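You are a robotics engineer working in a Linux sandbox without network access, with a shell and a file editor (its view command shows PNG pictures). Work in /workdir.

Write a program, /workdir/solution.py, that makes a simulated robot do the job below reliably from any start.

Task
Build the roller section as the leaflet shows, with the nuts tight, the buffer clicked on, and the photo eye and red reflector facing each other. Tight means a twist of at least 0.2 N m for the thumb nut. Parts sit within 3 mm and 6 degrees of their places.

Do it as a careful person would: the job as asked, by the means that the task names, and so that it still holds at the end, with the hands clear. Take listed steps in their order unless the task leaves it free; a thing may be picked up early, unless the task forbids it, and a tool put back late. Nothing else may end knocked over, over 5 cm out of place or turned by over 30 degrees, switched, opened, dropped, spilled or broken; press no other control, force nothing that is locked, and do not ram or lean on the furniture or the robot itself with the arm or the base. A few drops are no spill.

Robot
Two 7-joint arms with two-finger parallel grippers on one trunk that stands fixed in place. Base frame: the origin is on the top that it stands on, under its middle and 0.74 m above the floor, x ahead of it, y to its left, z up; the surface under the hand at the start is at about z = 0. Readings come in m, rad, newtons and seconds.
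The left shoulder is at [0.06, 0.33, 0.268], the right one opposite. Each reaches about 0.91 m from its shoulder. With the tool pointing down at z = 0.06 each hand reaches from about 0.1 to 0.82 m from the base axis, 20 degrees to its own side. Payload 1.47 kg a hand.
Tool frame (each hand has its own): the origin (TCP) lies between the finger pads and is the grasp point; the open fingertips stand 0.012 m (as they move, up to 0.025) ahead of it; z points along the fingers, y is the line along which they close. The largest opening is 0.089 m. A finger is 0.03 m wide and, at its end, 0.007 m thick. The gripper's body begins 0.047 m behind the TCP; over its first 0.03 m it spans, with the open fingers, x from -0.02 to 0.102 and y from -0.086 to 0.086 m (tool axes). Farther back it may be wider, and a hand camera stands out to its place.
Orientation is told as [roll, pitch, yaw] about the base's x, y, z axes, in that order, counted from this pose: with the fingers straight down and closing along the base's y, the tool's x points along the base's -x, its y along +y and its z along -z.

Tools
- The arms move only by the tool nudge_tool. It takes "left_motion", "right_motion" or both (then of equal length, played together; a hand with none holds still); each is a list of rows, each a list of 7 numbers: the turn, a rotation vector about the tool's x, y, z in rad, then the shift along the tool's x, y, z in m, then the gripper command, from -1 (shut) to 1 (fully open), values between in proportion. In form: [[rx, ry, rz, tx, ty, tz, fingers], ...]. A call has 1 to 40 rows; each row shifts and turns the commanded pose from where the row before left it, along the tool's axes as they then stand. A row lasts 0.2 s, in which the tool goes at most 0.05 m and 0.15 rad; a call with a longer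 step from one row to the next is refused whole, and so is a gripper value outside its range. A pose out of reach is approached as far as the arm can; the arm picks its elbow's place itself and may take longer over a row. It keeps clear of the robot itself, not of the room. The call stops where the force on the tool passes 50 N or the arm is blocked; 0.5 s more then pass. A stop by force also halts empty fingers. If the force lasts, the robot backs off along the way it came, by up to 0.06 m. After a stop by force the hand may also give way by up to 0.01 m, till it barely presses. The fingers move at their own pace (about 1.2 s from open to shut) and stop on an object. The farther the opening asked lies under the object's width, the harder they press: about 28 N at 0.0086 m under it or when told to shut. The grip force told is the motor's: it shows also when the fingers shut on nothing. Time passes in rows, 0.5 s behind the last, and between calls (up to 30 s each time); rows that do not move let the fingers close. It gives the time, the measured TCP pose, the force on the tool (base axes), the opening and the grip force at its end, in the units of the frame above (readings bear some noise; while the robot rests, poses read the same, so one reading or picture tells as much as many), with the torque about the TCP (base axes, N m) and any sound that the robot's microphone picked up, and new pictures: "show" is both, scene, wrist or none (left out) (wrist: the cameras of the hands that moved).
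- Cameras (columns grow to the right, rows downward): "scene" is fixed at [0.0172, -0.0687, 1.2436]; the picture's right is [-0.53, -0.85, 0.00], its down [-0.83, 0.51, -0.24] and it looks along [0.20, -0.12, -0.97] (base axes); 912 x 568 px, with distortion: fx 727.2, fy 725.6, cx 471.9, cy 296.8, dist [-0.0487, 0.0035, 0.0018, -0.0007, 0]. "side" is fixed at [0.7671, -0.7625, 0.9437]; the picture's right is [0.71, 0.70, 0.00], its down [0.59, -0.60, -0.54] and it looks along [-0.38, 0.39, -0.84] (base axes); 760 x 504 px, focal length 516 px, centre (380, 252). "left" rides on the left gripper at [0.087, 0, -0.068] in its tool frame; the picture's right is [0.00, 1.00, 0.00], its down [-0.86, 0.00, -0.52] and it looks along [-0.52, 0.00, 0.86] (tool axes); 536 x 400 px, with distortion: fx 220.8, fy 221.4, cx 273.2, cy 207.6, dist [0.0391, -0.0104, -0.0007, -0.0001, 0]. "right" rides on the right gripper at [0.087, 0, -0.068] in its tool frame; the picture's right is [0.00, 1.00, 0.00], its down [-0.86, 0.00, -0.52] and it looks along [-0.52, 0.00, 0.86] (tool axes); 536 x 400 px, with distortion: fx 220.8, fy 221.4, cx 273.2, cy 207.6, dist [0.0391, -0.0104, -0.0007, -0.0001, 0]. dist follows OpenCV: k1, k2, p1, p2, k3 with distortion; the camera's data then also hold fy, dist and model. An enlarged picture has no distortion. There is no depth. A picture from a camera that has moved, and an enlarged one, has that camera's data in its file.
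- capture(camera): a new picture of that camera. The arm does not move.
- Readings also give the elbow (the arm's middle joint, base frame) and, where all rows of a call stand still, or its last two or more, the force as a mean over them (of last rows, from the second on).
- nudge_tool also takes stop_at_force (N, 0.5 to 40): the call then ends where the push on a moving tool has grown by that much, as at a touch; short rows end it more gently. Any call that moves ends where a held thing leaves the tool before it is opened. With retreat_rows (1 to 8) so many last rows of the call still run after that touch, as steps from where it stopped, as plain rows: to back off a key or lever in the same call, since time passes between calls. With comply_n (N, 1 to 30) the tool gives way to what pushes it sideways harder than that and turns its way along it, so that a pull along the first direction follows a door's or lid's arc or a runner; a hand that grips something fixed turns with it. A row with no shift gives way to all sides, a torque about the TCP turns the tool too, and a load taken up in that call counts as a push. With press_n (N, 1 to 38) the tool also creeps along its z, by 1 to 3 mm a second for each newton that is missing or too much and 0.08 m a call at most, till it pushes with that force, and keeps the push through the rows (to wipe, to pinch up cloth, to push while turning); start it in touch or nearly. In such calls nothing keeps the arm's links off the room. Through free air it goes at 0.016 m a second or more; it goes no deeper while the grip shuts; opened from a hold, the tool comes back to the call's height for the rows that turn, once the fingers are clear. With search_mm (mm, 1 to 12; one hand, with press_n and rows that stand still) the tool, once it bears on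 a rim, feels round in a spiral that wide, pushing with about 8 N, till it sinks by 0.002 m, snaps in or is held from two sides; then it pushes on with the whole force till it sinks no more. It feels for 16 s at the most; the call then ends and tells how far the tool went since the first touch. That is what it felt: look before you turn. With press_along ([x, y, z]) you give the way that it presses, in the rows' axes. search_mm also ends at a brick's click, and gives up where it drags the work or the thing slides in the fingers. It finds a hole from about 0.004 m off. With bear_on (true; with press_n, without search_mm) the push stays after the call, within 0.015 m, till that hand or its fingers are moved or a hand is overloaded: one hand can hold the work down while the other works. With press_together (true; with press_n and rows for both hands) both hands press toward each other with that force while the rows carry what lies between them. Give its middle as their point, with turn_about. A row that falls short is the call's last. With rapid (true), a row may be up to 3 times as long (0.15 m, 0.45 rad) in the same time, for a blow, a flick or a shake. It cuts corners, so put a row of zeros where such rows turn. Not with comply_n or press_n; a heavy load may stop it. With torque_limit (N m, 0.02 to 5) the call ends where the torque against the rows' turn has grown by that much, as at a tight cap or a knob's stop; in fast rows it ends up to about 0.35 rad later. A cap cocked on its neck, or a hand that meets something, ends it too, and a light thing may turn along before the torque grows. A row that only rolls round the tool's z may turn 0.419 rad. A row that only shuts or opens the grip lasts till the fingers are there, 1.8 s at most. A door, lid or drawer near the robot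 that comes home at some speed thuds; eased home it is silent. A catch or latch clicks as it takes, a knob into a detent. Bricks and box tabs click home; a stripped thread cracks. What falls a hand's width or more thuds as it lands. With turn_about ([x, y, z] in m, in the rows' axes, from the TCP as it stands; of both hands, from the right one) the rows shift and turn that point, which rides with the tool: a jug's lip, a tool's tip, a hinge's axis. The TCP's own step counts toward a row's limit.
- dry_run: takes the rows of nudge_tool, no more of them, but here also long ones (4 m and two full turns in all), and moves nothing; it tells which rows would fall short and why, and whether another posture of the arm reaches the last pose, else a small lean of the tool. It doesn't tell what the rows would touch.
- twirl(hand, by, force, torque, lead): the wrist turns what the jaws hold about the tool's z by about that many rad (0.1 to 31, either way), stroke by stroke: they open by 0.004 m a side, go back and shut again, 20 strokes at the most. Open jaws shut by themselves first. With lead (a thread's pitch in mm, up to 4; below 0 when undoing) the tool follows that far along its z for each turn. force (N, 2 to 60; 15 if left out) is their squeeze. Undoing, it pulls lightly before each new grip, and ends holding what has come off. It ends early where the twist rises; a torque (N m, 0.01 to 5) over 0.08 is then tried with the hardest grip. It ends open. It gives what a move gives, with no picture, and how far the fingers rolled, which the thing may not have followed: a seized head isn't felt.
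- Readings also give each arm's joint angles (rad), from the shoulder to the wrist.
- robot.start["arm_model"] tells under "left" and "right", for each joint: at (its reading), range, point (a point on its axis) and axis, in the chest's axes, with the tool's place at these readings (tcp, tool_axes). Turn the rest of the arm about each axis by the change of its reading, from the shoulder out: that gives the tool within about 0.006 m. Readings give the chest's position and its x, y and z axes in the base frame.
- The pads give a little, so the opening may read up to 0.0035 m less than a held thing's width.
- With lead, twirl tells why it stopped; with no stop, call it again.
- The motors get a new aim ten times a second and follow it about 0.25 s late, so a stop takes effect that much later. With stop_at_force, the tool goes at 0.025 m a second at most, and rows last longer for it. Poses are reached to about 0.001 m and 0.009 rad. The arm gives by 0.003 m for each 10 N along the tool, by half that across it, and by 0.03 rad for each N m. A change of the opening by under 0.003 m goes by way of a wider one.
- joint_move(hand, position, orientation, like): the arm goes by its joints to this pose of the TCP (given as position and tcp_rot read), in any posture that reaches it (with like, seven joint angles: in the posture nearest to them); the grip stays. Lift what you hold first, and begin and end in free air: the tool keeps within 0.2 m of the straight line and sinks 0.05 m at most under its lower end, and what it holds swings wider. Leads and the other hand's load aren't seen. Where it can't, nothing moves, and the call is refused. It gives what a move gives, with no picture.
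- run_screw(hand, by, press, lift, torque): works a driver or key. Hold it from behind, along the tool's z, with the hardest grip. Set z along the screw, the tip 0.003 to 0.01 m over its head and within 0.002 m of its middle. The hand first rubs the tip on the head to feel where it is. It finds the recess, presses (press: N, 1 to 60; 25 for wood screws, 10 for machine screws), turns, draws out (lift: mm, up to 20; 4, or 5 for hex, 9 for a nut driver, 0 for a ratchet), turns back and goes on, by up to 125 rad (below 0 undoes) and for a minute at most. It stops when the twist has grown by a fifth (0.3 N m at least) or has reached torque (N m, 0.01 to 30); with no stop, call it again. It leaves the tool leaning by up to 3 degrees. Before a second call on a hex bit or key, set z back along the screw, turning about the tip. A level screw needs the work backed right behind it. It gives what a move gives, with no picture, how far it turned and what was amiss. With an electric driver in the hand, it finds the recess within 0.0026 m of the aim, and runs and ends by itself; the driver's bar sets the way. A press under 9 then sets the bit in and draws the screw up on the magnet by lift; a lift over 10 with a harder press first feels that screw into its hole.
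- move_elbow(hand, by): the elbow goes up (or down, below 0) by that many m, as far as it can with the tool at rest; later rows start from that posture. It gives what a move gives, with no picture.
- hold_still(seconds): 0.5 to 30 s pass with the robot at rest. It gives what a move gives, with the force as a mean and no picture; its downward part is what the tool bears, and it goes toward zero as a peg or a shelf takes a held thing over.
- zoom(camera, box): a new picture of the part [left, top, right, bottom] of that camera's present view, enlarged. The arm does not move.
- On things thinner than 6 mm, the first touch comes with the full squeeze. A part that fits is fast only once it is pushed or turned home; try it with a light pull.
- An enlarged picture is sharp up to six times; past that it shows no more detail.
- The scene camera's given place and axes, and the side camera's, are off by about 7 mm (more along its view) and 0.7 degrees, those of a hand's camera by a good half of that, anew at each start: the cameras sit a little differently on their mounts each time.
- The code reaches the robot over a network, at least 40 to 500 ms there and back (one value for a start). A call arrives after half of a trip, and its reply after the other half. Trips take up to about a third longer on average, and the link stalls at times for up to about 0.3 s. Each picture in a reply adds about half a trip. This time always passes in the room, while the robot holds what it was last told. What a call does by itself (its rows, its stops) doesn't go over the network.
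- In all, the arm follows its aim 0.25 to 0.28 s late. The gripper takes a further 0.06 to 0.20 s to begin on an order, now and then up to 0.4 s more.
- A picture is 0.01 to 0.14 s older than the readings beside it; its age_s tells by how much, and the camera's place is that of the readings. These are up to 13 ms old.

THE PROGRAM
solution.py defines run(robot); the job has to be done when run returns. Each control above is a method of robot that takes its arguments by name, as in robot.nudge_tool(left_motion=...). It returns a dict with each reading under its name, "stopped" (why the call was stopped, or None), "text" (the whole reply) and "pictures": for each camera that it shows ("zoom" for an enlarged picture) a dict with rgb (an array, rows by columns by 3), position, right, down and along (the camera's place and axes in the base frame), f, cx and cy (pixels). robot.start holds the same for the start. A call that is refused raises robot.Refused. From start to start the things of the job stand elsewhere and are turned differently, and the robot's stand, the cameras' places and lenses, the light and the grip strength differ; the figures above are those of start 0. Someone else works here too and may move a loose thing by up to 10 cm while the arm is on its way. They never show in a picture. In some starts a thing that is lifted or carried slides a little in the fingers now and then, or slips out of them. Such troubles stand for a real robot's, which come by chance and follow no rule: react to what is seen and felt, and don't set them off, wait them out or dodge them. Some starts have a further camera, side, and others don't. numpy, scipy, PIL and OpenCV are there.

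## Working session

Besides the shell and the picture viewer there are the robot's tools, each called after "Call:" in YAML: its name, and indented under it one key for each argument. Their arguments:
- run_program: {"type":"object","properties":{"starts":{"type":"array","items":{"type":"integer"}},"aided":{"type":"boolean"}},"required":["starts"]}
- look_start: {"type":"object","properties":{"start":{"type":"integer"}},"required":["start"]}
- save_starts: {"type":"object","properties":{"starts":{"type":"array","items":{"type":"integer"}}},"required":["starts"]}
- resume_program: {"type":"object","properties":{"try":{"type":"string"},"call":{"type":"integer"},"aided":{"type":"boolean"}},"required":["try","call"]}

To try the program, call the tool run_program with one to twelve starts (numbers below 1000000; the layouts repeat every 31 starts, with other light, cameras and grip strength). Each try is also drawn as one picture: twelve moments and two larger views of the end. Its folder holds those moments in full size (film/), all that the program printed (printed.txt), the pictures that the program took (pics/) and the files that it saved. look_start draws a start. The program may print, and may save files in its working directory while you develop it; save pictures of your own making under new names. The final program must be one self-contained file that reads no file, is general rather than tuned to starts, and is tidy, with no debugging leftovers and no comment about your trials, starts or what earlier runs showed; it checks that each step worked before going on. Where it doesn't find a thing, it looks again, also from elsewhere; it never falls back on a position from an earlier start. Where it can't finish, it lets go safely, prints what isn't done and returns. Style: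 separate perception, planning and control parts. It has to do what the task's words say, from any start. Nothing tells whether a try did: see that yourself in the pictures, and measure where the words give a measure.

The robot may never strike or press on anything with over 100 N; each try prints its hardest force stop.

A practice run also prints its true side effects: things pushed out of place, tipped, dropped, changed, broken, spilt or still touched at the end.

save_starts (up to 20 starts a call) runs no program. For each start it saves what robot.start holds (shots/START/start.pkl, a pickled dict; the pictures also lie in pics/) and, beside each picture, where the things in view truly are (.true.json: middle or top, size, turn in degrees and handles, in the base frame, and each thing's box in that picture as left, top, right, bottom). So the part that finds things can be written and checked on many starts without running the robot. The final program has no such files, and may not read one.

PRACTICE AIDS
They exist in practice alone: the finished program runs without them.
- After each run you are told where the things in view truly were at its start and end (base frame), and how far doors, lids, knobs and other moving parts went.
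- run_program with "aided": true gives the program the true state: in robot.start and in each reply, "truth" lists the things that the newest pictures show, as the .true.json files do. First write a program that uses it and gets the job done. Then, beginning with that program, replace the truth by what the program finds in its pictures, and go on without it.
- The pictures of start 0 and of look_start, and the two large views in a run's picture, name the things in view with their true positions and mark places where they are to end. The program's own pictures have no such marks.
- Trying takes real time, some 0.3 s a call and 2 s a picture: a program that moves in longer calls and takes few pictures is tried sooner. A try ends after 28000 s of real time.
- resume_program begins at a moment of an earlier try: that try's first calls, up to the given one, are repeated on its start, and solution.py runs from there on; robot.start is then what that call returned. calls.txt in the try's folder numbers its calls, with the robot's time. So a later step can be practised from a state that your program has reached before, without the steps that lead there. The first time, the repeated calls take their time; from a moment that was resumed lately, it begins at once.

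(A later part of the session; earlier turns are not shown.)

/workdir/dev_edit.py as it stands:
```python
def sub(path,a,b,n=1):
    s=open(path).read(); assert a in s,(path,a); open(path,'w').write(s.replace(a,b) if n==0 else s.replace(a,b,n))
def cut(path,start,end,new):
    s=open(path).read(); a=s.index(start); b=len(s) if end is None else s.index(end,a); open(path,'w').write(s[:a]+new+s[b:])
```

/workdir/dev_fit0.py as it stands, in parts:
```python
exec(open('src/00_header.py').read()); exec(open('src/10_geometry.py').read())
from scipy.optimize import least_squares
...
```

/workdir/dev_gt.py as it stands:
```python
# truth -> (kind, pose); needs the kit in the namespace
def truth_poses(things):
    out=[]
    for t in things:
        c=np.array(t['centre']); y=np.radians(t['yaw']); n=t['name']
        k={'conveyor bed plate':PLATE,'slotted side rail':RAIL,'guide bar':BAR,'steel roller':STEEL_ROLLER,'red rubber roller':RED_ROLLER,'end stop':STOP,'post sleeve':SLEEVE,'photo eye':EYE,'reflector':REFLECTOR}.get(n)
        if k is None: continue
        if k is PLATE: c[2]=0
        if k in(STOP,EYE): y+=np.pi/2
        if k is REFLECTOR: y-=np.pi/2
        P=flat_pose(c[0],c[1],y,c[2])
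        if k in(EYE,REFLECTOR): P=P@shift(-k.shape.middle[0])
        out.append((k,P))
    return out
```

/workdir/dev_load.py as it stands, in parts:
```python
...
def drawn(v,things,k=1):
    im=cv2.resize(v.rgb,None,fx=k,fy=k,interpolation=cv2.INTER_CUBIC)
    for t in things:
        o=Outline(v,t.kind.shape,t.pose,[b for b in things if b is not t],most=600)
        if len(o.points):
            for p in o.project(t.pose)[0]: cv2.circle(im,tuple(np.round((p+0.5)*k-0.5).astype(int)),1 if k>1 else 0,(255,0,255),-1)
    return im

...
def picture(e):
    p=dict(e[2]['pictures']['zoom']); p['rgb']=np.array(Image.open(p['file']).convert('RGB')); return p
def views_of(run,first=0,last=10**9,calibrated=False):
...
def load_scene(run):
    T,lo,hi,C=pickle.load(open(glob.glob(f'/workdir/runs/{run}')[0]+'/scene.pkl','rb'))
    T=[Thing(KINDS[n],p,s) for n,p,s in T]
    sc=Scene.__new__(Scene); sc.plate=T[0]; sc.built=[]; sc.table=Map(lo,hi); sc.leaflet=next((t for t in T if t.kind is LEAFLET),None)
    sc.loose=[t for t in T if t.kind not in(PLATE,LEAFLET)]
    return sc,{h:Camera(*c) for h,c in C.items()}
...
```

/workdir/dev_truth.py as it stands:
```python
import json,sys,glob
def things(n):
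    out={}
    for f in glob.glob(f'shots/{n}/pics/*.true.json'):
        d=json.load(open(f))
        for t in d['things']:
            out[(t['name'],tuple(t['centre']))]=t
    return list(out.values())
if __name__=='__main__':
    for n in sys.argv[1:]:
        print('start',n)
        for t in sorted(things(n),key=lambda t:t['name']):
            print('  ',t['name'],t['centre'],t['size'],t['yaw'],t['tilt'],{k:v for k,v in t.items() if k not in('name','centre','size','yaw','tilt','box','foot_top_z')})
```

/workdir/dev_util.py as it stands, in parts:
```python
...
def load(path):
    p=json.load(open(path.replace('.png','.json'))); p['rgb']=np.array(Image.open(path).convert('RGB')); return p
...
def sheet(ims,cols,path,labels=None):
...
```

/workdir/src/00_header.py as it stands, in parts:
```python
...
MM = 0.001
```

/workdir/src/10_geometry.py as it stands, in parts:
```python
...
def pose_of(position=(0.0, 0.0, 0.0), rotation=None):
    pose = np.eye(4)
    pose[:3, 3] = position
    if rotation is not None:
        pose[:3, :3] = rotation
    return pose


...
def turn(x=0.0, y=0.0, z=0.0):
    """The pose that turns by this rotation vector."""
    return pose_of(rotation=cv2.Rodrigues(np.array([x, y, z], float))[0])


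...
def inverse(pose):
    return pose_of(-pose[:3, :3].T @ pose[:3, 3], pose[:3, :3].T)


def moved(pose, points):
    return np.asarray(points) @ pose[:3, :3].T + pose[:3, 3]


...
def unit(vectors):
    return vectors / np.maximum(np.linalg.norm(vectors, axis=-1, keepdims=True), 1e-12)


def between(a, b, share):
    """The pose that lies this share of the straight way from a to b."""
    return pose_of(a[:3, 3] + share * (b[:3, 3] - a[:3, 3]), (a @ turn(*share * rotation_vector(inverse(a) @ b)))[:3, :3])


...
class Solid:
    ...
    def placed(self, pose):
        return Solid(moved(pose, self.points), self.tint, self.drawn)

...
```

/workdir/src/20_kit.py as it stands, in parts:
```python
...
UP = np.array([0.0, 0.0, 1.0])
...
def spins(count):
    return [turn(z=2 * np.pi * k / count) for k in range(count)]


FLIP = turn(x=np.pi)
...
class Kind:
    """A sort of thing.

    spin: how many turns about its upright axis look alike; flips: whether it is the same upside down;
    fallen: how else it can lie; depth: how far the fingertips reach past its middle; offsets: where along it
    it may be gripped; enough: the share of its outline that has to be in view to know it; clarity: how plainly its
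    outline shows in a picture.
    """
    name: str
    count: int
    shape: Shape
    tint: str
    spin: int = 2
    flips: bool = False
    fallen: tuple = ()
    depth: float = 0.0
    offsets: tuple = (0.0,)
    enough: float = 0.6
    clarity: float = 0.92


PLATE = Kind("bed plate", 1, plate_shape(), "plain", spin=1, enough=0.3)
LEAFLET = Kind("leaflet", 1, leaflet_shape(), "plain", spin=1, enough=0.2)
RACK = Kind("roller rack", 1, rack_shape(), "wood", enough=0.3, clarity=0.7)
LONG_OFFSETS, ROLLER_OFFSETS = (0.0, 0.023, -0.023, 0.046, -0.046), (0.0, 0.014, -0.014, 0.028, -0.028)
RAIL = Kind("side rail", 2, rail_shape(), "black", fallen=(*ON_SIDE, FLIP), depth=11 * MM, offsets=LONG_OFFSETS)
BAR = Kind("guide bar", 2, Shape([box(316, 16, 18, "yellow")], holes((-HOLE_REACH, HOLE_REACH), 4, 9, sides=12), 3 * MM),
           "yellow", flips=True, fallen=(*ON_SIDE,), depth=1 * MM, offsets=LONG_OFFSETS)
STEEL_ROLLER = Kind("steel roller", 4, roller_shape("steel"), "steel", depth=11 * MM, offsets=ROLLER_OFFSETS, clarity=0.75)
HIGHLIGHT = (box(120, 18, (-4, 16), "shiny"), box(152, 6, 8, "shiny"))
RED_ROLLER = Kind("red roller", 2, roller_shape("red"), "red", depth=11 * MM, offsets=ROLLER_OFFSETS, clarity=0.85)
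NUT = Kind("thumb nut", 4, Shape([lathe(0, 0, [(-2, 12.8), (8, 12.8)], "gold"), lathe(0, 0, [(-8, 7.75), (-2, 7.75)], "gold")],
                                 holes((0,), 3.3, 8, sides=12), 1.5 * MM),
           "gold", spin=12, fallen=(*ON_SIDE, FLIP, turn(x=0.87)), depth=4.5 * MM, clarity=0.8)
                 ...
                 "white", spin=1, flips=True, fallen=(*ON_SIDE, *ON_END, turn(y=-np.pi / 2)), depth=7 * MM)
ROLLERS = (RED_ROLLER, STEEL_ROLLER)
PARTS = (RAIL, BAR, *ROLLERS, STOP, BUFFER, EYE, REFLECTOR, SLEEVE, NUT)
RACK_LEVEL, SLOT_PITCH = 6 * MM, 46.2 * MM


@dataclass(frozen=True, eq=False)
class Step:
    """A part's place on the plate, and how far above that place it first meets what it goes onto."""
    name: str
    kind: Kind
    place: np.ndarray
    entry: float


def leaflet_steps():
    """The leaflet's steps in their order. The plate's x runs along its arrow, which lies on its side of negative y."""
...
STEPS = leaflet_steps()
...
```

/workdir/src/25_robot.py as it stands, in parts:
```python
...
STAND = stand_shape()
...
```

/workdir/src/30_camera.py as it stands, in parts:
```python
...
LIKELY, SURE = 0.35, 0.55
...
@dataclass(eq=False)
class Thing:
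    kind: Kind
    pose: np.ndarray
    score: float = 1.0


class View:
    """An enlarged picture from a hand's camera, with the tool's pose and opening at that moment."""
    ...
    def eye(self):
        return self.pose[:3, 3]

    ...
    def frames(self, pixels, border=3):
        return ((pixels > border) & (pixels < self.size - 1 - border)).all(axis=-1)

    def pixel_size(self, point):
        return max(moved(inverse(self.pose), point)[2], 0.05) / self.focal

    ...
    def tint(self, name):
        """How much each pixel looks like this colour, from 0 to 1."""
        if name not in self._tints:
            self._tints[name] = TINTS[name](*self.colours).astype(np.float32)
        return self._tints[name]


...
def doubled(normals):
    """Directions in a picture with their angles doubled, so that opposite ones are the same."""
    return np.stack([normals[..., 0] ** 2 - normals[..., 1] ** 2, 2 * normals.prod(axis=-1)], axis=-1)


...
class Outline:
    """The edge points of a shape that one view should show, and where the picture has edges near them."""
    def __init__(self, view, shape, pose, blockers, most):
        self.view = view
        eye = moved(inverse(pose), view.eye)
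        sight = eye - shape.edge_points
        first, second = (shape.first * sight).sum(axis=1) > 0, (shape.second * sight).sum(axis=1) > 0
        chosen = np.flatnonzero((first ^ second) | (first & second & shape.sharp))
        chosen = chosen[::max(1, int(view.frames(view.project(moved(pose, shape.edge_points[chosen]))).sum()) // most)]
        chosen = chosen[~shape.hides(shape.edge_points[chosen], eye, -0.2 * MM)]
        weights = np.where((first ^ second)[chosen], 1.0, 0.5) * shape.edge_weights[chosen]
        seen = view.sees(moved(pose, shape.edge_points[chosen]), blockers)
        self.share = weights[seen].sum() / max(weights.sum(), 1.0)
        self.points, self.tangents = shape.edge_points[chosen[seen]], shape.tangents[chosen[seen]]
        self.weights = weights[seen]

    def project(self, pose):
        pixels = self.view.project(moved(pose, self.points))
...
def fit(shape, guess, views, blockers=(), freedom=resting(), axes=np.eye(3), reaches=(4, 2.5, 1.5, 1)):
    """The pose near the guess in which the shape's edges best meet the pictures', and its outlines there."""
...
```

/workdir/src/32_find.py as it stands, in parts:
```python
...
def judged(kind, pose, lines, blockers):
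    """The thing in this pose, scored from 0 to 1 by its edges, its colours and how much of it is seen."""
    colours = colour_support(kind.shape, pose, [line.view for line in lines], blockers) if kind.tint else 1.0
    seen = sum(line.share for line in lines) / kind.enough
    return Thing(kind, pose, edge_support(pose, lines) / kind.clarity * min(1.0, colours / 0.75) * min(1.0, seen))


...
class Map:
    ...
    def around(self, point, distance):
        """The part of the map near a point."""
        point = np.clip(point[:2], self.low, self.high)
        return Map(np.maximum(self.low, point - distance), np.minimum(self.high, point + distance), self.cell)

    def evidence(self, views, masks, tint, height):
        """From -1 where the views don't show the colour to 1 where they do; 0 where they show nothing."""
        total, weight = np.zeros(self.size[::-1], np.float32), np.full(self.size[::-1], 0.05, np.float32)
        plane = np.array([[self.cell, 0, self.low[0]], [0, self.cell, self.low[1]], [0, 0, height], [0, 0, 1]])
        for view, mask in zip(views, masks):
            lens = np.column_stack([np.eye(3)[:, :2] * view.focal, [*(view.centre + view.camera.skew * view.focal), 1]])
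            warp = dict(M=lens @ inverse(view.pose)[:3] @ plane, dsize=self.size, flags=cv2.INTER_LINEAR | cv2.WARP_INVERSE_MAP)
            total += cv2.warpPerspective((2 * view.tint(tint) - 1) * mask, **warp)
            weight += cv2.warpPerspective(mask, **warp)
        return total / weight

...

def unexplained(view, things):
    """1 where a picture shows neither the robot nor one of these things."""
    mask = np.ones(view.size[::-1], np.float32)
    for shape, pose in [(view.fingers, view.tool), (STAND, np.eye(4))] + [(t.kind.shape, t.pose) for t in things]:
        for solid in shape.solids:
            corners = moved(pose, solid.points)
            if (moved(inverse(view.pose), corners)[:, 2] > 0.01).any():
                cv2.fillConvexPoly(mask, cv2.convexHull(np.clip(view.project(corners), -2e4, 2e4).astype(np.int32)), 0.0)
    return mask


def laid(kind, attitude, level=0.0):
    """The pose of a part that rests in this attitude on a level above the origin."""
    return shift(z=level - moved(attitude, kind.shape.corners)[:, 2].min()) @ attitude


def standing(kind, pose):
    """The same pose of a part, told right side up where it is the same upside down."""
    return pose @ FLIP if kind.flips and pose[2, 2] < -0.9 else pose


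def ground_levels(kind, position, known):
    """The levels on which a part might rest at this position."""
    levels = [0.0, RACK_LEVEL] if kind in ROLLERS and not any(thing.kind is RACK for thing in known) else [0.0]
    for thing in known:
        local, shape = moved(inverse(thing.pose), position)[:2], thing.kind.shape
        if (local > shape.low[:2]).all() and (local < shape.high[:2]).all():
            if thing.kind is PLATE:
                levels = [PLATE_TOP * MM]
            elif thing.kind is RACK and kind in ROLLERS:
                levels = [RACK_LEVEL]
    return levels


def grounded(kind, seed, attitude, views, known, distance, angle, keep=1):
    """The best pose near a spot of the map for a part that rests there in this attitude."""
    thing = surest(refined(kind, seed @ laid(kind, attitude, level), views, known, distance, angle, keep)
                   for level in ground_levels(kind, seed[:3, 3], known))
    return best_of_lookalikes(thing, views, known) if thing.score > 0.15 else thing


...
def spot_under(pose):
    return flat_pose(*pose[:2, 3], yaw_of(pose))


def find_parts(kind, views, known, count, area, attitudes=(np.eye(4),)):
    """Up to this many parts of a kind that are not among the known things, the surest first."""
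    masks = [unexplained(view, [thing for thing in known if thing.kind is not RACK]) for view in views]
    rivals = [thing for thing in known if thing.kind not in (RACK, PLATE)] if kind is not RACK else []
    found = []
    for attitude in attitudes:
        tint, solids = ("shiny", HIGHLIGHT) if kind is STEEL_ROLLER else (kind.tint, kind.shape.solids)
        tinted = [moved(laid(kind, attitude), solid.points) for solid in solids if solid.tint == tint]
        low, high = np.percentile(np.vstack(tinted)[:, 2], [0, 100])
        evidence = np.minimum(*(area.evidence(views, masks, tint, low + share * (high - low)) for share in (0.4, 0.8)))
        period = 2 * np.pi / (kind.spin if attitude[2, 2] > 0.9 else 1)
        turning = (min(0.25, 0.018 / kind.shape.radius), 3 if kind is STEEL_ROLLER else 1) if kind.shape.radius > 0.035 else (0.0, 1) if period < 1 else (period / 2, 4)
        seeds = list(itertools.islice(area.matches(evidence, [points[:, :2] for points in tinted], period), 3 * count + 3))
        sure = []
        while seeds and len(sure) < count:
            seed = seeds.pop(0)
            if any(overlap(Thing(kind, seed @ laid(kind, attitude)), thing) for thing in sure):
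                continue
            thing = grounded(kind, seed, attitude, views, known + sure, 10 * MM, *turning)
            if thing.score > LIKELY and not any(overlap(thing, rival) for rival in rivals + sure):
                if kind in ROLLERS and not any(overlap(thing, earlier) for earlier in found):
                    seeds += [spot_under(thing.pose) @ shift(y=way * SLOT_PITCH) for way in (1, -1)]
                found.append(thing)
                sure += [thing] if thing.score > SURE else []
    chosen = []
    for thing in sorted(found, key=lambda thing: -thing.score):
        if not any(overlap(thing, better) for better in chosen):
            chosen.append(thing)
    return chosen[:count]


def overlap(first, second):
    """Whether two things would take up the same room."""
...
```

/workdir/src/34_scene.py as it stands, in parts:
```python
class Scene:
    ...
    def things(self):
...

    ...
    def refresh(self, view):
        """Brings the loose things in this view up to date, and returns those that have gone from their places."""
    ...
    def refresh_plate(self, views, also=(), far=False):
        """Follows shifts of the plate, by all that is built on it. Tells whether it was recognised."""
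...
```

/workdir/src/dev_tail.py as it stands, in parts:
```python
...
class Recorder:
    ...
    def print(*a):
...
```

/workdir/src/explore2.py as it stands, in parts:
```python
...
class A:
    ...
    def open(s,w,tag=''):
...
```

View /workdir/pics/a.png

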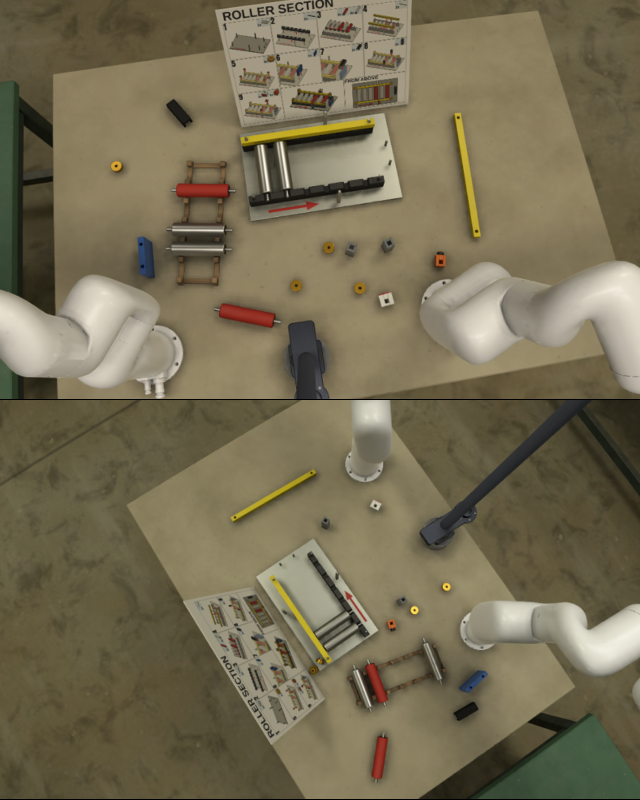

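```bash
cd /workdir && grep -H "left the" runs/01[3-6]*/notes.txt runs/01[3-6]*/printed.txt 2>/dev/null | cut -c1-170 | sort -u | head -30; echo; grep -h -B1 ": done" runs/0*/notes.txt | grep -v "^--" | paste - - | grep verify | awk '{k=""; for(i=1;i<=NF;i++) if($i=="verify") s=$(i+1); n=split($0,a,"] "); print a[n], s}' | sed 's/ in slot [0-9]//; s/ [0-9]: done//; s/: done//' | sort | awk '{k=$1" "$2; if($3=="") k=$1; v[k]=v[k]" "$NF} END{for(k in v) print k":"v[k]}'
cat > /tmp/a.py <<'E'
exec(open('dev_load.py').read())
for run in ('016_start5','016_start9'):
    log=pickle.load(open(f'runs/{run}/log.pkl','rb')); d={}
    for n,k,r in log:
        if n!='nudge_tool' or r['stopped']: continue
        h='left' if 'left_motion' in k else 'right'
        if k[h+'_motion'][-1][6]==-1 and r[h+'_position'][2]>0.16: d.setdefault(round(r[h+'_opening']*1000),[]).append(r[h+'_ft_force'][2])
    print({w:(np.round(v,1).tolist()) for w,v in d.items()})
E
./py /tmp/a.py
```

```text
runs/015_start5/notes.txt:[157 t=364 cpu=96] steel roller in slot 3: the left arm did not get where it should (stopped in row 6 (left hand): the held thing left the tool;
runs/015_start5/notes.txt:[200 t=440 cpu=116] steel roller in slot 3: the left arm did not get where it should (stopped in row 9 (left hand): the held thing left the tool
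runs/015_start5/printed.txt:[157] steel roller in slot 3: the left arm did not get where it should (stopped in row 6 (left hand): the held thing left the tool; the comman
runs/015_start5/printed.txt:[200] steel roller in slot 3: the left arm did not get where it should (stopped in row 9 (left hand): the held thing left the tool; the comman
runs/016_start10/notes.txt:[114 t=283 cpu=71] steel roller in slot 2: the left arm did not get where it should (stopped in row 7 (left hand): the held thing left the tool
runs/016_start10/printed.txt:[114] steel roller in slot 2: the left arm did not get where it should (stopped in row 7 (left hand): the held thing left the tool; the comma
runs/016_start5/notes.txt:[106 t=270 cpu=81] steel roller in slot 1: the left arm did not get where it should (stopped in row 7 (left hand): the held thing left the tool;
runs/016_start5/notes.txt:[213 t=638 cpu=118] end stop: the end stop has left the fingers
runs/016_start5/notes.txt:[214 t=639 cpu=118] end stop: the left arm did not get where it should (stopped in row 1 (left hand): the held thing left the tool; the commande
runs/016_start5/notes.txt:[335 t=868 cpu=146] photo eye: the right arm did not get where it should (stopped in row 21 (right hand): the held thing left the tool; the comm
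runs/016_start5/notes.txt:[395 t=1006 cpu=204] photo eye: the right arm did not get where it should (stopped in row 12 (right hand): the held thing left the tool; the com
runs/016_start5/printed.txt:[106] steel roller in slot 1: the left arm did not get where it should (stopped in row 7 (left hand): the held thing left the tool; the comman
runs/016_start5/printed.txt:[213] end stop: the end stop has left the fingers
runs/016_start5/printed.txt:[214] end stop: the left arm did not get where it should (stopped in row 1 (left hand): the held thing left the tool; the commanded pose is no
runs/016_start5/printed.txt:[335] photo eye: the right arm did not get where it should (stopped in row 21 (right hand): the held thing left the tool; the commanded pose i
runs/016_start5/printed.txt:[395] photo eye: the right arm did not get where it should (stopped in row 12 (right hand): the held thing left the tool; the commanded pose i
runs/016_start7/notes.txt:[146 t=320 cpu=86] guide bar 1: the left arm did not get where it should (stopped in row 8 (left hand): the held thing left the tool; the comman
runs/016_start7/notes.txt:[70 t=176 cpu=59] side rail 2: the left arm did not get where it should (stopped in row 7 (left hand): the held thing left the tool; the command
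runs/016_start7/printed.txt:[146] guide bar 1: the left arm did not get where it should (stopped in row 8 (left hand): the held thing left the tool; the commanded pose is
runs/016_start7/printed.txt:[70] side rail 2: the left arm did not get where it should (stopped in row 7 (left hand): the held thing left the tool; the commanded pose is 

post sleeve: 0.8 0.91 1.0 1.01
photo eye: 0.85 0.91
reflector: 0.97 0.98
buffer: 0.95 0.95
steel roller: 0.63 0.64 0.68 0.71 0.74 0.81 0.82 0.85 0.86 0.86 0.86 0.87 0.88 0.89 0.89 0.92 0.93 0.94 0.94 0.98 0.98 0.99 1.01 1.01 1.02 1.05
end stop: 1.06 1.07 1.07 1.07
thumb nut: 0.51 0.54 0.55 0.56 1.06
side rail: 0.87 0.87 0.88 0.88 0.88 0.89 0.89 0.89 0.89 0.89 0.9 0.9 0.91 0.91 0.91 0.91 0.93 0.93 0.95
red roller: 0.9 0.91 0.93 0.95 0.96 0.96 0.99 1.02
guide bar: 0.93 0.96 0.98 0.99 1.01 1.01 1.02 1.02 1.03 1.03 1.04 1.06 1.06
{16: [-2.0, -2.4, -0.6, -1.2, -0.2, 0.1], 0: [0.9, 0.3, -0.8, 0.8, 0.5, -0.1, 0.6, -0.5, -0.1, 0.3, 0.5, 0.7, 0.9], 31: [-1.7, -1.8], 32: [-1.5, -0.7], 27: [-1.2, -0.7], 14: [-1.3, -0.8, -0.7], 25: [-0.3, -0.4], 20: [-0.6, -0.2, -0.4, 0.0], 22: [-0.4, -0.4], 34: [-0.3, 0.2, 0.2, -0.1], 30: [-0.6, 0.6, 0.5, 0.2]}
{16: [-4.0, -1.4, -1.3, -2.0, -0.5, -0.8], 31: [-2.3, -1.0], 32: [-0.5, -0.7], 26: [-1.3, -0.2], 14: [-1.1, -1.0], 25: [-0.1, 0.1], 20: [0.2, -0.8, -0.1, -0.2, 0.5, 0.0], 22: [0.0, -1.2], 28: [0.6], 30: [0.4, 0.2]}
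```

```bash
cd /workdir && mkdir -p backup/src_016b && cp src/*.py backup/src_016b/ && cat > /tmp/e.py <<'E'
from dev_edit import *
sub('src/10_geometry.py','''def between(a, b, share):''','''def levelling(direction, goal):
    """The least turn that takes one unit vector to another."""
    return turn(*unit(np.cross(direction, goal)) * np.arccos(np.clip(direction @ goal, -1.0, 1.0)))


def between(a, b, share):''')
sub('src/10_geometry.py','def levelling(','def swinging(')
sub('src/20_kit.py','''    clarity: float = 0.92

''','''    clarity: float = 0.92

    @property
    def attitudes(self):
        return np.eye(4), *self.fallen

    @property
    def symmetries(self):
        return [flip @ spin for flip in (np.eye(4), FLIP)[:1 + self.flips] for spin in spins(self.spin)]

''')
sub('src/20_kit.py','ROLLERS = (RED_ROLLER, STEEL_ROLLER)\n','ROLLERS, LONG_PARTS = (RED_ROLLER, STEEL_ROLLER), (RAIL, BAR)\n')
sub('src/20_kit.py','''RACK_LEVEL, SLOT_PITCH = 6 * MM, 46.2 * MM

''','''RACK_LEVEL, SLOT_PITCH = 6 * MM, 46.2 * MM
THREAD_LENGTH, THREAD_PITCH = 6 * MM, 1 * MM


def plainest(kind, pose):
    """The same pose of a part, told with as little tilt as its symmetry allows."""
    if kind in ROLLERS:
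        return pose @ turn(x=np.arctan2(-pose[2, 1], pose[2, 2]))
    if kind is NUT and abs(pose[2, 2]) < 0.999:
        return pose @ turn(z=np.arctan2(-pose[2, 0], pose[2, 1]))
    return pose @ FLIP if kind.flips and pose[2, 2] < 0 else pose

''')
sub('src/30_camera.py','''class Thing:
    kind: Kind
    pose: np.ndarray
    score: float = 1.0
''','''class Thing:
    """A thing is askew if it does not lie flat on the table, the plate or the rack."""
    kind: Kind
    pose: np.ndarray
    score: float = 1.0
    askew: bool = False
''')
sub('src/30_camera.py','''        self.weights = weights[seen]

    def project''','''        self.weights = weights[seen]

    def project''')
cut('src/32_find.py','def standing(kind, pose):','def ground_levels','')
sub('src/32_find.py','''    def evidence(self, views''','''    def cells(self, points):
        """The row and the column of each point's cell."""
        cells = np.clip(np.round((points[..., :2] - self.low) / self.cell), 0, np.array(self.size) - 1).astype(int)
        return cells[..., 1], cells[..., 0]

    def relief(self, things):
        """How high the things reach over each cell. Studs and posts are too thin to count."""
        spots = self.low + self.cell * np.indices(self.size[::-1])[::-1].reshape(2, -1).T
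        heights = np.zeros(len(spots), np.float32)
        for solid in (solid.placed(thing.pose) for thing in things for solid in thing.kind.shape.solids):
            near = ((spots > solid.points[:, :2].min(axis=0)) & (spots < solid.points[:, :2].max(axis=0))).all(axis=1)
            rise, room = solid.planes[:, 2], -(spots[near] @ solid.planes[:, :2].T + solid.planes[:, 3])
            top = np.where(rise >= 0, room / np.maximum(rise, 1e-9), np.inf).min(axis=1)
            bottom = np.where(rise < 0, room / np.minimum(rise, -1e-9), -np.inf).max(axis=1)
            heights[near] = np.maximum(heights[near], np.where(top >= bottom, top, 0.0))
        return cv2.erode(heights.reshape(self.size[::-1]), np.ones((3, 3), np.uint8))

    def evidence(self, views''')
cut('src/32_find.py','def unexplained(view, things):','def laid(','''def cover(image, view, solids, pose, value):
    """Paints over what these solids take up in a view."""
    for solid in solids:
        corners = moved(pose, solid.points)
        if (moved(inverse(view.pose), corners)[:, 2] > 0.01).any():
            cv2.fillConvexPoly(image, cv2.convexHull(np.clip(view.project(corners), -2e4, 2e4).astype(np.int32)), value)


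def unexplained(view, things):
    """1 where a picture shows neither the robot nor one of these things."""
    mask = np.ones(view.size[::-1], np.float32)
    for shape, pose in [(view.fingers, view.tool), (STAND, np.eye(4))] + [(t.kind.shape, t.pose) for t in things]:
        cover(mask, view, shape.solids, pose, 0.0)
    return mask


''')
sub('src/32_find.py','''        turning = (min(0.25, 0.018 / kind.shape.radius), 3 if kind is STEEL_ROLLER else 1) if kind.shape.radius > 0.035 else (0.0, 1) if period < 1 else (period / 2, 4)
''','''        if kind.shape.radius > 0.035:
            turning = min(0.25, 0.018 / kind.shape.radius), 3 if kind is STEEL_ROLLER else 1
        else:
            turning = (0.0, 1) if period < 1 else (period / 2, 4)
''')
sub('src/32_find.py',"period = 2 * np.pi / (kind.spin if attitude[2, 2] > 0.9 else 1)","period = 2 * np.pi / (kind.spin if abs(attitude[2, 2]) > 0.9 else 1)")
sub('src/32_find.py','''    chosen = []
    for thing in sorted(found, key=lambda thing: -thing.score):
        if not any(overlap(thing, better) for better in chosen):
            chosen.append(thing)
    return chosen[:count]
''','''    return distinct(found)[:count]


def distinct(things):
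    """The things without those that are only less sure guesses at another, the surest first."""
    chosen = []
    for thing in sorted(things, key=lambda thing: -thing.score):
        if not any(overlap(thing, better) for better in chosen):
            chosen.append(thing)
    return chosen
''')
E
./py /tmp/e.py && cat > src/33_askew.py <<'E'


class Clues:
    """What one view shows of a part's colour, and of edges that the known things do not account for."""

    def __init__(self, view, kind, known):
        self.view = view
        expected = np.zeros_like(view.directions)
        for thing in known:
            line = Outline(view, thing.kind.shape, thing.pose, [each for each in known if each is not thing], 10 ** 4)
            if thing.kind is STEEL_ROLLER and line.share > 0:
                along = unit(np.diff(view.project(moved(thing.pose, [(-0.02, 0, 0), (0.02, 0, 0)])), axis=0)[0])
                cover(expected, view, thing.kind.shape.solids[:1], thing.pose, (-doubled(along)).tolist())
            for pixel, normal in zip(*line.project(thing.pose)):
                cv2.circle(expected, np.round(pixel).astype(int).tolist(), 3, doubled(normal).tolist(), -1)
        open_view = unexplained(view, [thing for thing in known if thing.kind is LEAFLET])
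        novelty = 1 - 0.8 * np.clip((unit(view.directions) * expected).sum(axis=2), 0.0, 1.0)
        self.edges = view.directions * (novelty * (0.3 + 0.7 * open_view))[..., None]
        busy = cv2.GaussianBlur(np.linalg.norm(self.edges, axis=2) ** 2, (0, 0), 6)
        self.hints = cv2.GaussianBlur(view.tint(kind.tint), (0, 0), 2) * (0.03 + np.minimum(busy, 0.3)) * open_view

    def read(self, image, pixels):
        """The image's values at these pixels, and zero outside the picture."""
        framed = self.view.frames(pixels)
        columns, rows = np.round(pixels * framed[:, None]).astype(int).T
        return (image[rows, columns].T * framed).T, framed


class Swarm:
    """Many guesses at the pose of a part that may lie any way on top of the known things, bred till a few are left."""

    def __init__(self, kind, views, known, area):
        self.kind, self.area, self.relief = kind, area, area.relief(known)
        self.clues = [Clues(view, kind, known) for view in views]
        self.random = np.random.default_rng(0)
        shape = kind.shape
        edges = self.random.permutation(len(shape.edge_points))[:700 if kind in (*ROLLERS, NUT) else 180]
        self.points, self.tangents = shape.edge_points[edges] - shape.middle, shape.tangents[edges]
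        self.sides, self.sharp, self.weights = (shape.first[edges], shape.second[edges]), shape.sharp[edges], shape.edge_weights[edges]
        faces = self.random.permutation(np.flatnonzero(shape.face_tints == kind.tint))[:40]
        self.inside = 0.8 * (shape.face_points[faces] - shape.middle)
        self.skin = self.random.permutation(shape.skin)[:120] - shape.middle

    def hinted_points(self, count):
        """Points in space, drawn where the views agree that there is something of the part's colour."""
        points = np.zeros((300000, 3))
        points[:, :2] = self.random.uniform(self.area.low, self.area.high, (len(points), 2))
        points[:, 2] = self.relief[self.area.cells(points)] + 4 * MM + self.random.exponential(0.02, len(points))
        hints, framed = np.sum([clue.read(clue.hints, clue.view.project(points)) for clue in self.clues], axis=0)
        weights = (hints / np.maximum(framed, 2)) ** 4 + 1e-15
        return points[self.random.choice(len(points), count, p=weights / weights.sum())]

    def first_guesses(self, count):
        """Turns and middles of the part laid along pairs of hinted points."""
        points, length = self.hinted_points(1500), 2 * self.kind.shape.radius
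        distances = np.linalg.norm(points[:, None] - points, axis=2)
        pairs = np.argwhere((distances > 0.25 * length) & (distances < 0.95 * length))
        starts, ends = points[pairs[self.random.integers(len(pairs), size=count)].T] if len(pairs) else (points, points + MM)
        along, count = unit(ends - starts), len(starts)
        pitches = -np.arcsin(along[:, 2]) * (1.0 if length > 0.12 else self.random.random(count))
        headings = np.column_stack([self.random.normal(0, 0.25, count), pitches, np.arctan2(along[:, 1], along[:, 0])])
        attitudes = np.array(self.kind.attitudes)[self.random.integers(len(self.kind.attitudes), size=count), :3, :3]
        slack = (0.9 * length - np.linalg.norm(ends - starts, axis=1)) * self.random.uniform(-0.5, 0.5, count)
        return Rotation.from_euler("xyz", headings).as_matrix() @ attitudes, (starts + ends) / 2 + slack[:, None] * along

    def rated(self, turns, middles, blur):
        """The middles, raised out of the known things, and how well each guess meets the clues."""
        skin = self.skin @ turns.transpose(0, 2, 1) + middles[:, None]
        sunk = (self.relief[self.area.cells(skin)] - skin[..., 2]).max(axis=1)
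        middles = middles + np.maximum(sunk - 1.5 * MM, 0.0)[:, None] * UP
        inside = (self.inside @ turns.transpose(0, 2, 1) + middles[:, None]).reshape(-1, 3)
        edges, colours, shares = np.zeros((3, len(turns)))
        for clue in self.clues:
            view = clue.view
            eyes = np.einsum("nji,nj->ni", turns, view.eye - middles)
            first, second = (eyes @ side.T > (side * self.points).sum(axis=1) for side in self.sides)
            weights = ((first ^ second) + 0.4 * (first & second & self.sharp)) * self.weights
            guess, edge = np.nonzero(weights)
            weights = (weights / np.maximum(weights.sum(axis=1, keepdims=True), 1.0))[guess, edge]
            points, tangents = (np.einsum("nij,nj->ni", turns[guess], each[edge]) for each in (self.points, self.tangents))
            pixels = view.project(points + middles[guess])
            along = unit(view.project(points + middles[guess] + MM * tangents) - pixels)
            spread = max(0.8, blur / view.pixel_size(np.array([*middles[0, :2], 0.03])))
            grain, framed = clue.read(cv2.GaussianBlur(clue.edges, (0, 0), spread), pixels)
            edges -= np.bincount(guess, weights * (grain * doubled(along)).sum(axis=1), len(turns))
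            shares += np.bincount(guess, weights * framed, len(turns))
            colours += clue.read(view.tint(self.kind.tint), view.project(inside))[0].reshape(len(turns), -1).mean(axis=1)
        floating = np.clip(-sunk / 0.06 - 0.1, 0.0, 0.6)
        return middles, np.maximum(edges, 0.0) * colours / np.maximum(shares, 1.7) ** 2 * (1 - floating)

    def fittest(self, turns, middles, ratings, count):
        """The best guesses, without those that are nearly the same as a better one."""
        order = np.argsort(-ratings)[:20 * count]
        spans = np.abs(turns[order] * (self.kind.shape.high - self.kind.shape.low) / 2).reshape(-1, 9)
        ups = turns[order, 2] * 6 * MM * (self.kind not in ROLLERS)
        marks = np.column_stack([middles[order], spans * (1 if self.kind not in ROLLERS else np.tile([1, 0, 0], 3)), ups])
        chosen = []
        for index, mark in enumerate(marks):
            if len(chosen) < count and (not chosen or np.abs(marks[chosen] - mark).max(axis=1).min() > 4 * MM):
                chosen.append(index)
        return turns[order[chosen]], middles[order[chosen]]

    def poses(self):
        turns, middles = self.first_guesses(8000)
        turns, middles = self.fittest(turns, *self.rated(turns, middles, 3 * MM), 120)
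        halves = (self.kind.shape.high - self.kind.shape.low) / 2
        levers = np.sqrt(halves @ halves - halves ** 2)
        for spread, count in ((6, 80), (5, 50), (4, 30), (3, 20), (2, 14), (1.5, 10), (1, 8)):
            brood = 4000 // len(turns)
            steps = self.random.normal(0, spread * MM, (len(turns), brood, 6)) * self.random.random((len(turns), brood, 1))
            steps[:, 0], steps[..., 0] = 0.0, steps[..., 0] * max(1.0, halves[0] / 0.03)
            swings = Rotation.from_rotvec((steps[..., 3:] / levers).reshape(-1, 3)).as_matrix()
            middles = (middles[:, None] + steps[..., :3] @ turns.transpose(0, 2, 1)).reshape(-1, 3)
            turns = np.repeat(turns, brood, axis=0) @ swings
            middles, ratings = self.rated(turns, middles, (0.5 + 0.4 * spread) * MM)
            best = ratings.reshape(-1, brood).argmax(axis=1) + np.arange(0, len(turns), brood)
            turns, middles = self.fittest(turns[best], middles[best], ratings[best], count)
        return [pose_of(middle - rotation @ self.kind.shape.middle, rotation) for rotation, middle in zip(turns, middles)]


def settled(thing, views, known):
    """The same part lying flat, if that explains the views as well."""
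    kind = thing.kind
    pose, attitude = max(itertools.product([thing.pose @ same for same in kind.symmetries], kind.attitudes),
                         key=lambda pair: pair[0][2, :3] @ pair[1][2, :3])
    if pose[2, :3] @ attitude[2, :3] > 0.97:
        flat = grounded(kind, spot_under(pose @ inverse(attitude)), attitude, views, known, 3 * MM, 0.02)
        if flat.score > 0.92 * thing.score:
            return flat
    return thing


def find_anyhow(kind, views, known, area, guesses=()):
    """What may be a part of this kind in the area, however it lies, the surest first."""
    found = find_parts(kind, views, known, 1, area, kind.attitudes)
    if found and found[0].score > 0.85 * 1.0:
        return found
    freedom = np.array([4 * MM] * 3 + [0.2] * 3)
    for guess in [thing.pose for thing in (*found, *guesses)] + Swarm(kind, views, known, area).poses():
        pose, lines = fit(kind.shape, guess, views, known, freedom, reaches=(3, 2, 1.5, 1))
        thing = Thing(kind, plainest(kind, pose), judged(kind, pose, lines, known).score, askew=True)
        if thing.score > LIKELY and not any(overlap(thing, each) for each in known):
            found.append(thing)
    return [settled(thing, views, known) if thing.askew else thing for thing in distinct(found)[:2]]
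E
sed -i 's/0.85 \* 1.0/0.85/' src/33_askew.py
cat > /tmp/a.py <<'E'
exec(open('dev_load.py').read())
ims=[]
for run,first,last,kind,built in (('016_start11',589,603,NUT,[0,1,2,3,8]),('016_start2',83,87,RAIL,[0])):
    sc,_=load_scene(run); cams,V=views_of(run,first,last,True); print([v.n for v in V])
    sc.built=[STEPS[i] for i in built]
    V=V[-4:-1] if kind is NUT else V
    for s in sc.built: pass
    for v in V: sc.refresh(v)
    sc.refresh_plate(V)
    t=time.time(); area=sc.table.around(sc.plate.pose[:3,3],0.3)
    sw=Swarm(kind,V,sc.things,area); print('init',time.time()-t); P=sw.poses(); print('poses',time.time()-t)
    F=find_anyhow(kind,V,sc.things,area); print(time.time()-t,[(round(f.score,2),f.askew,f.pose[:3,3]*1000,f.pose[2,:3]) for f in F])
    for v,c in zip(V,sw.clues):
        ims+=[drawn(v,F[:1]),np.clip(c.hints*800,0,255)]
sheet(ims,4,'pics/a.png')
E
./py /tmp/a.py
```

```text
[589, 591, 593, 595, 597, 599]
  plate 0.71 [-1.2  2.1]
init 1.1316490173339844
poses 25.039373636245728
60.179643630981445 [(0.77, True, array([567.58, 148.65,  11.86]), array([ 0.  ,  0.33, -0.94]))]
[83, 85, 87]
  plate 0.69 [ 0.2 -0.3]
init 1.0987300872802734
poses 23.02345585823059
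64.92284417152405 [(0.77, False, array([341.89, 214.9 ,  28.  ]), array([0., 0., 1.]))]
```

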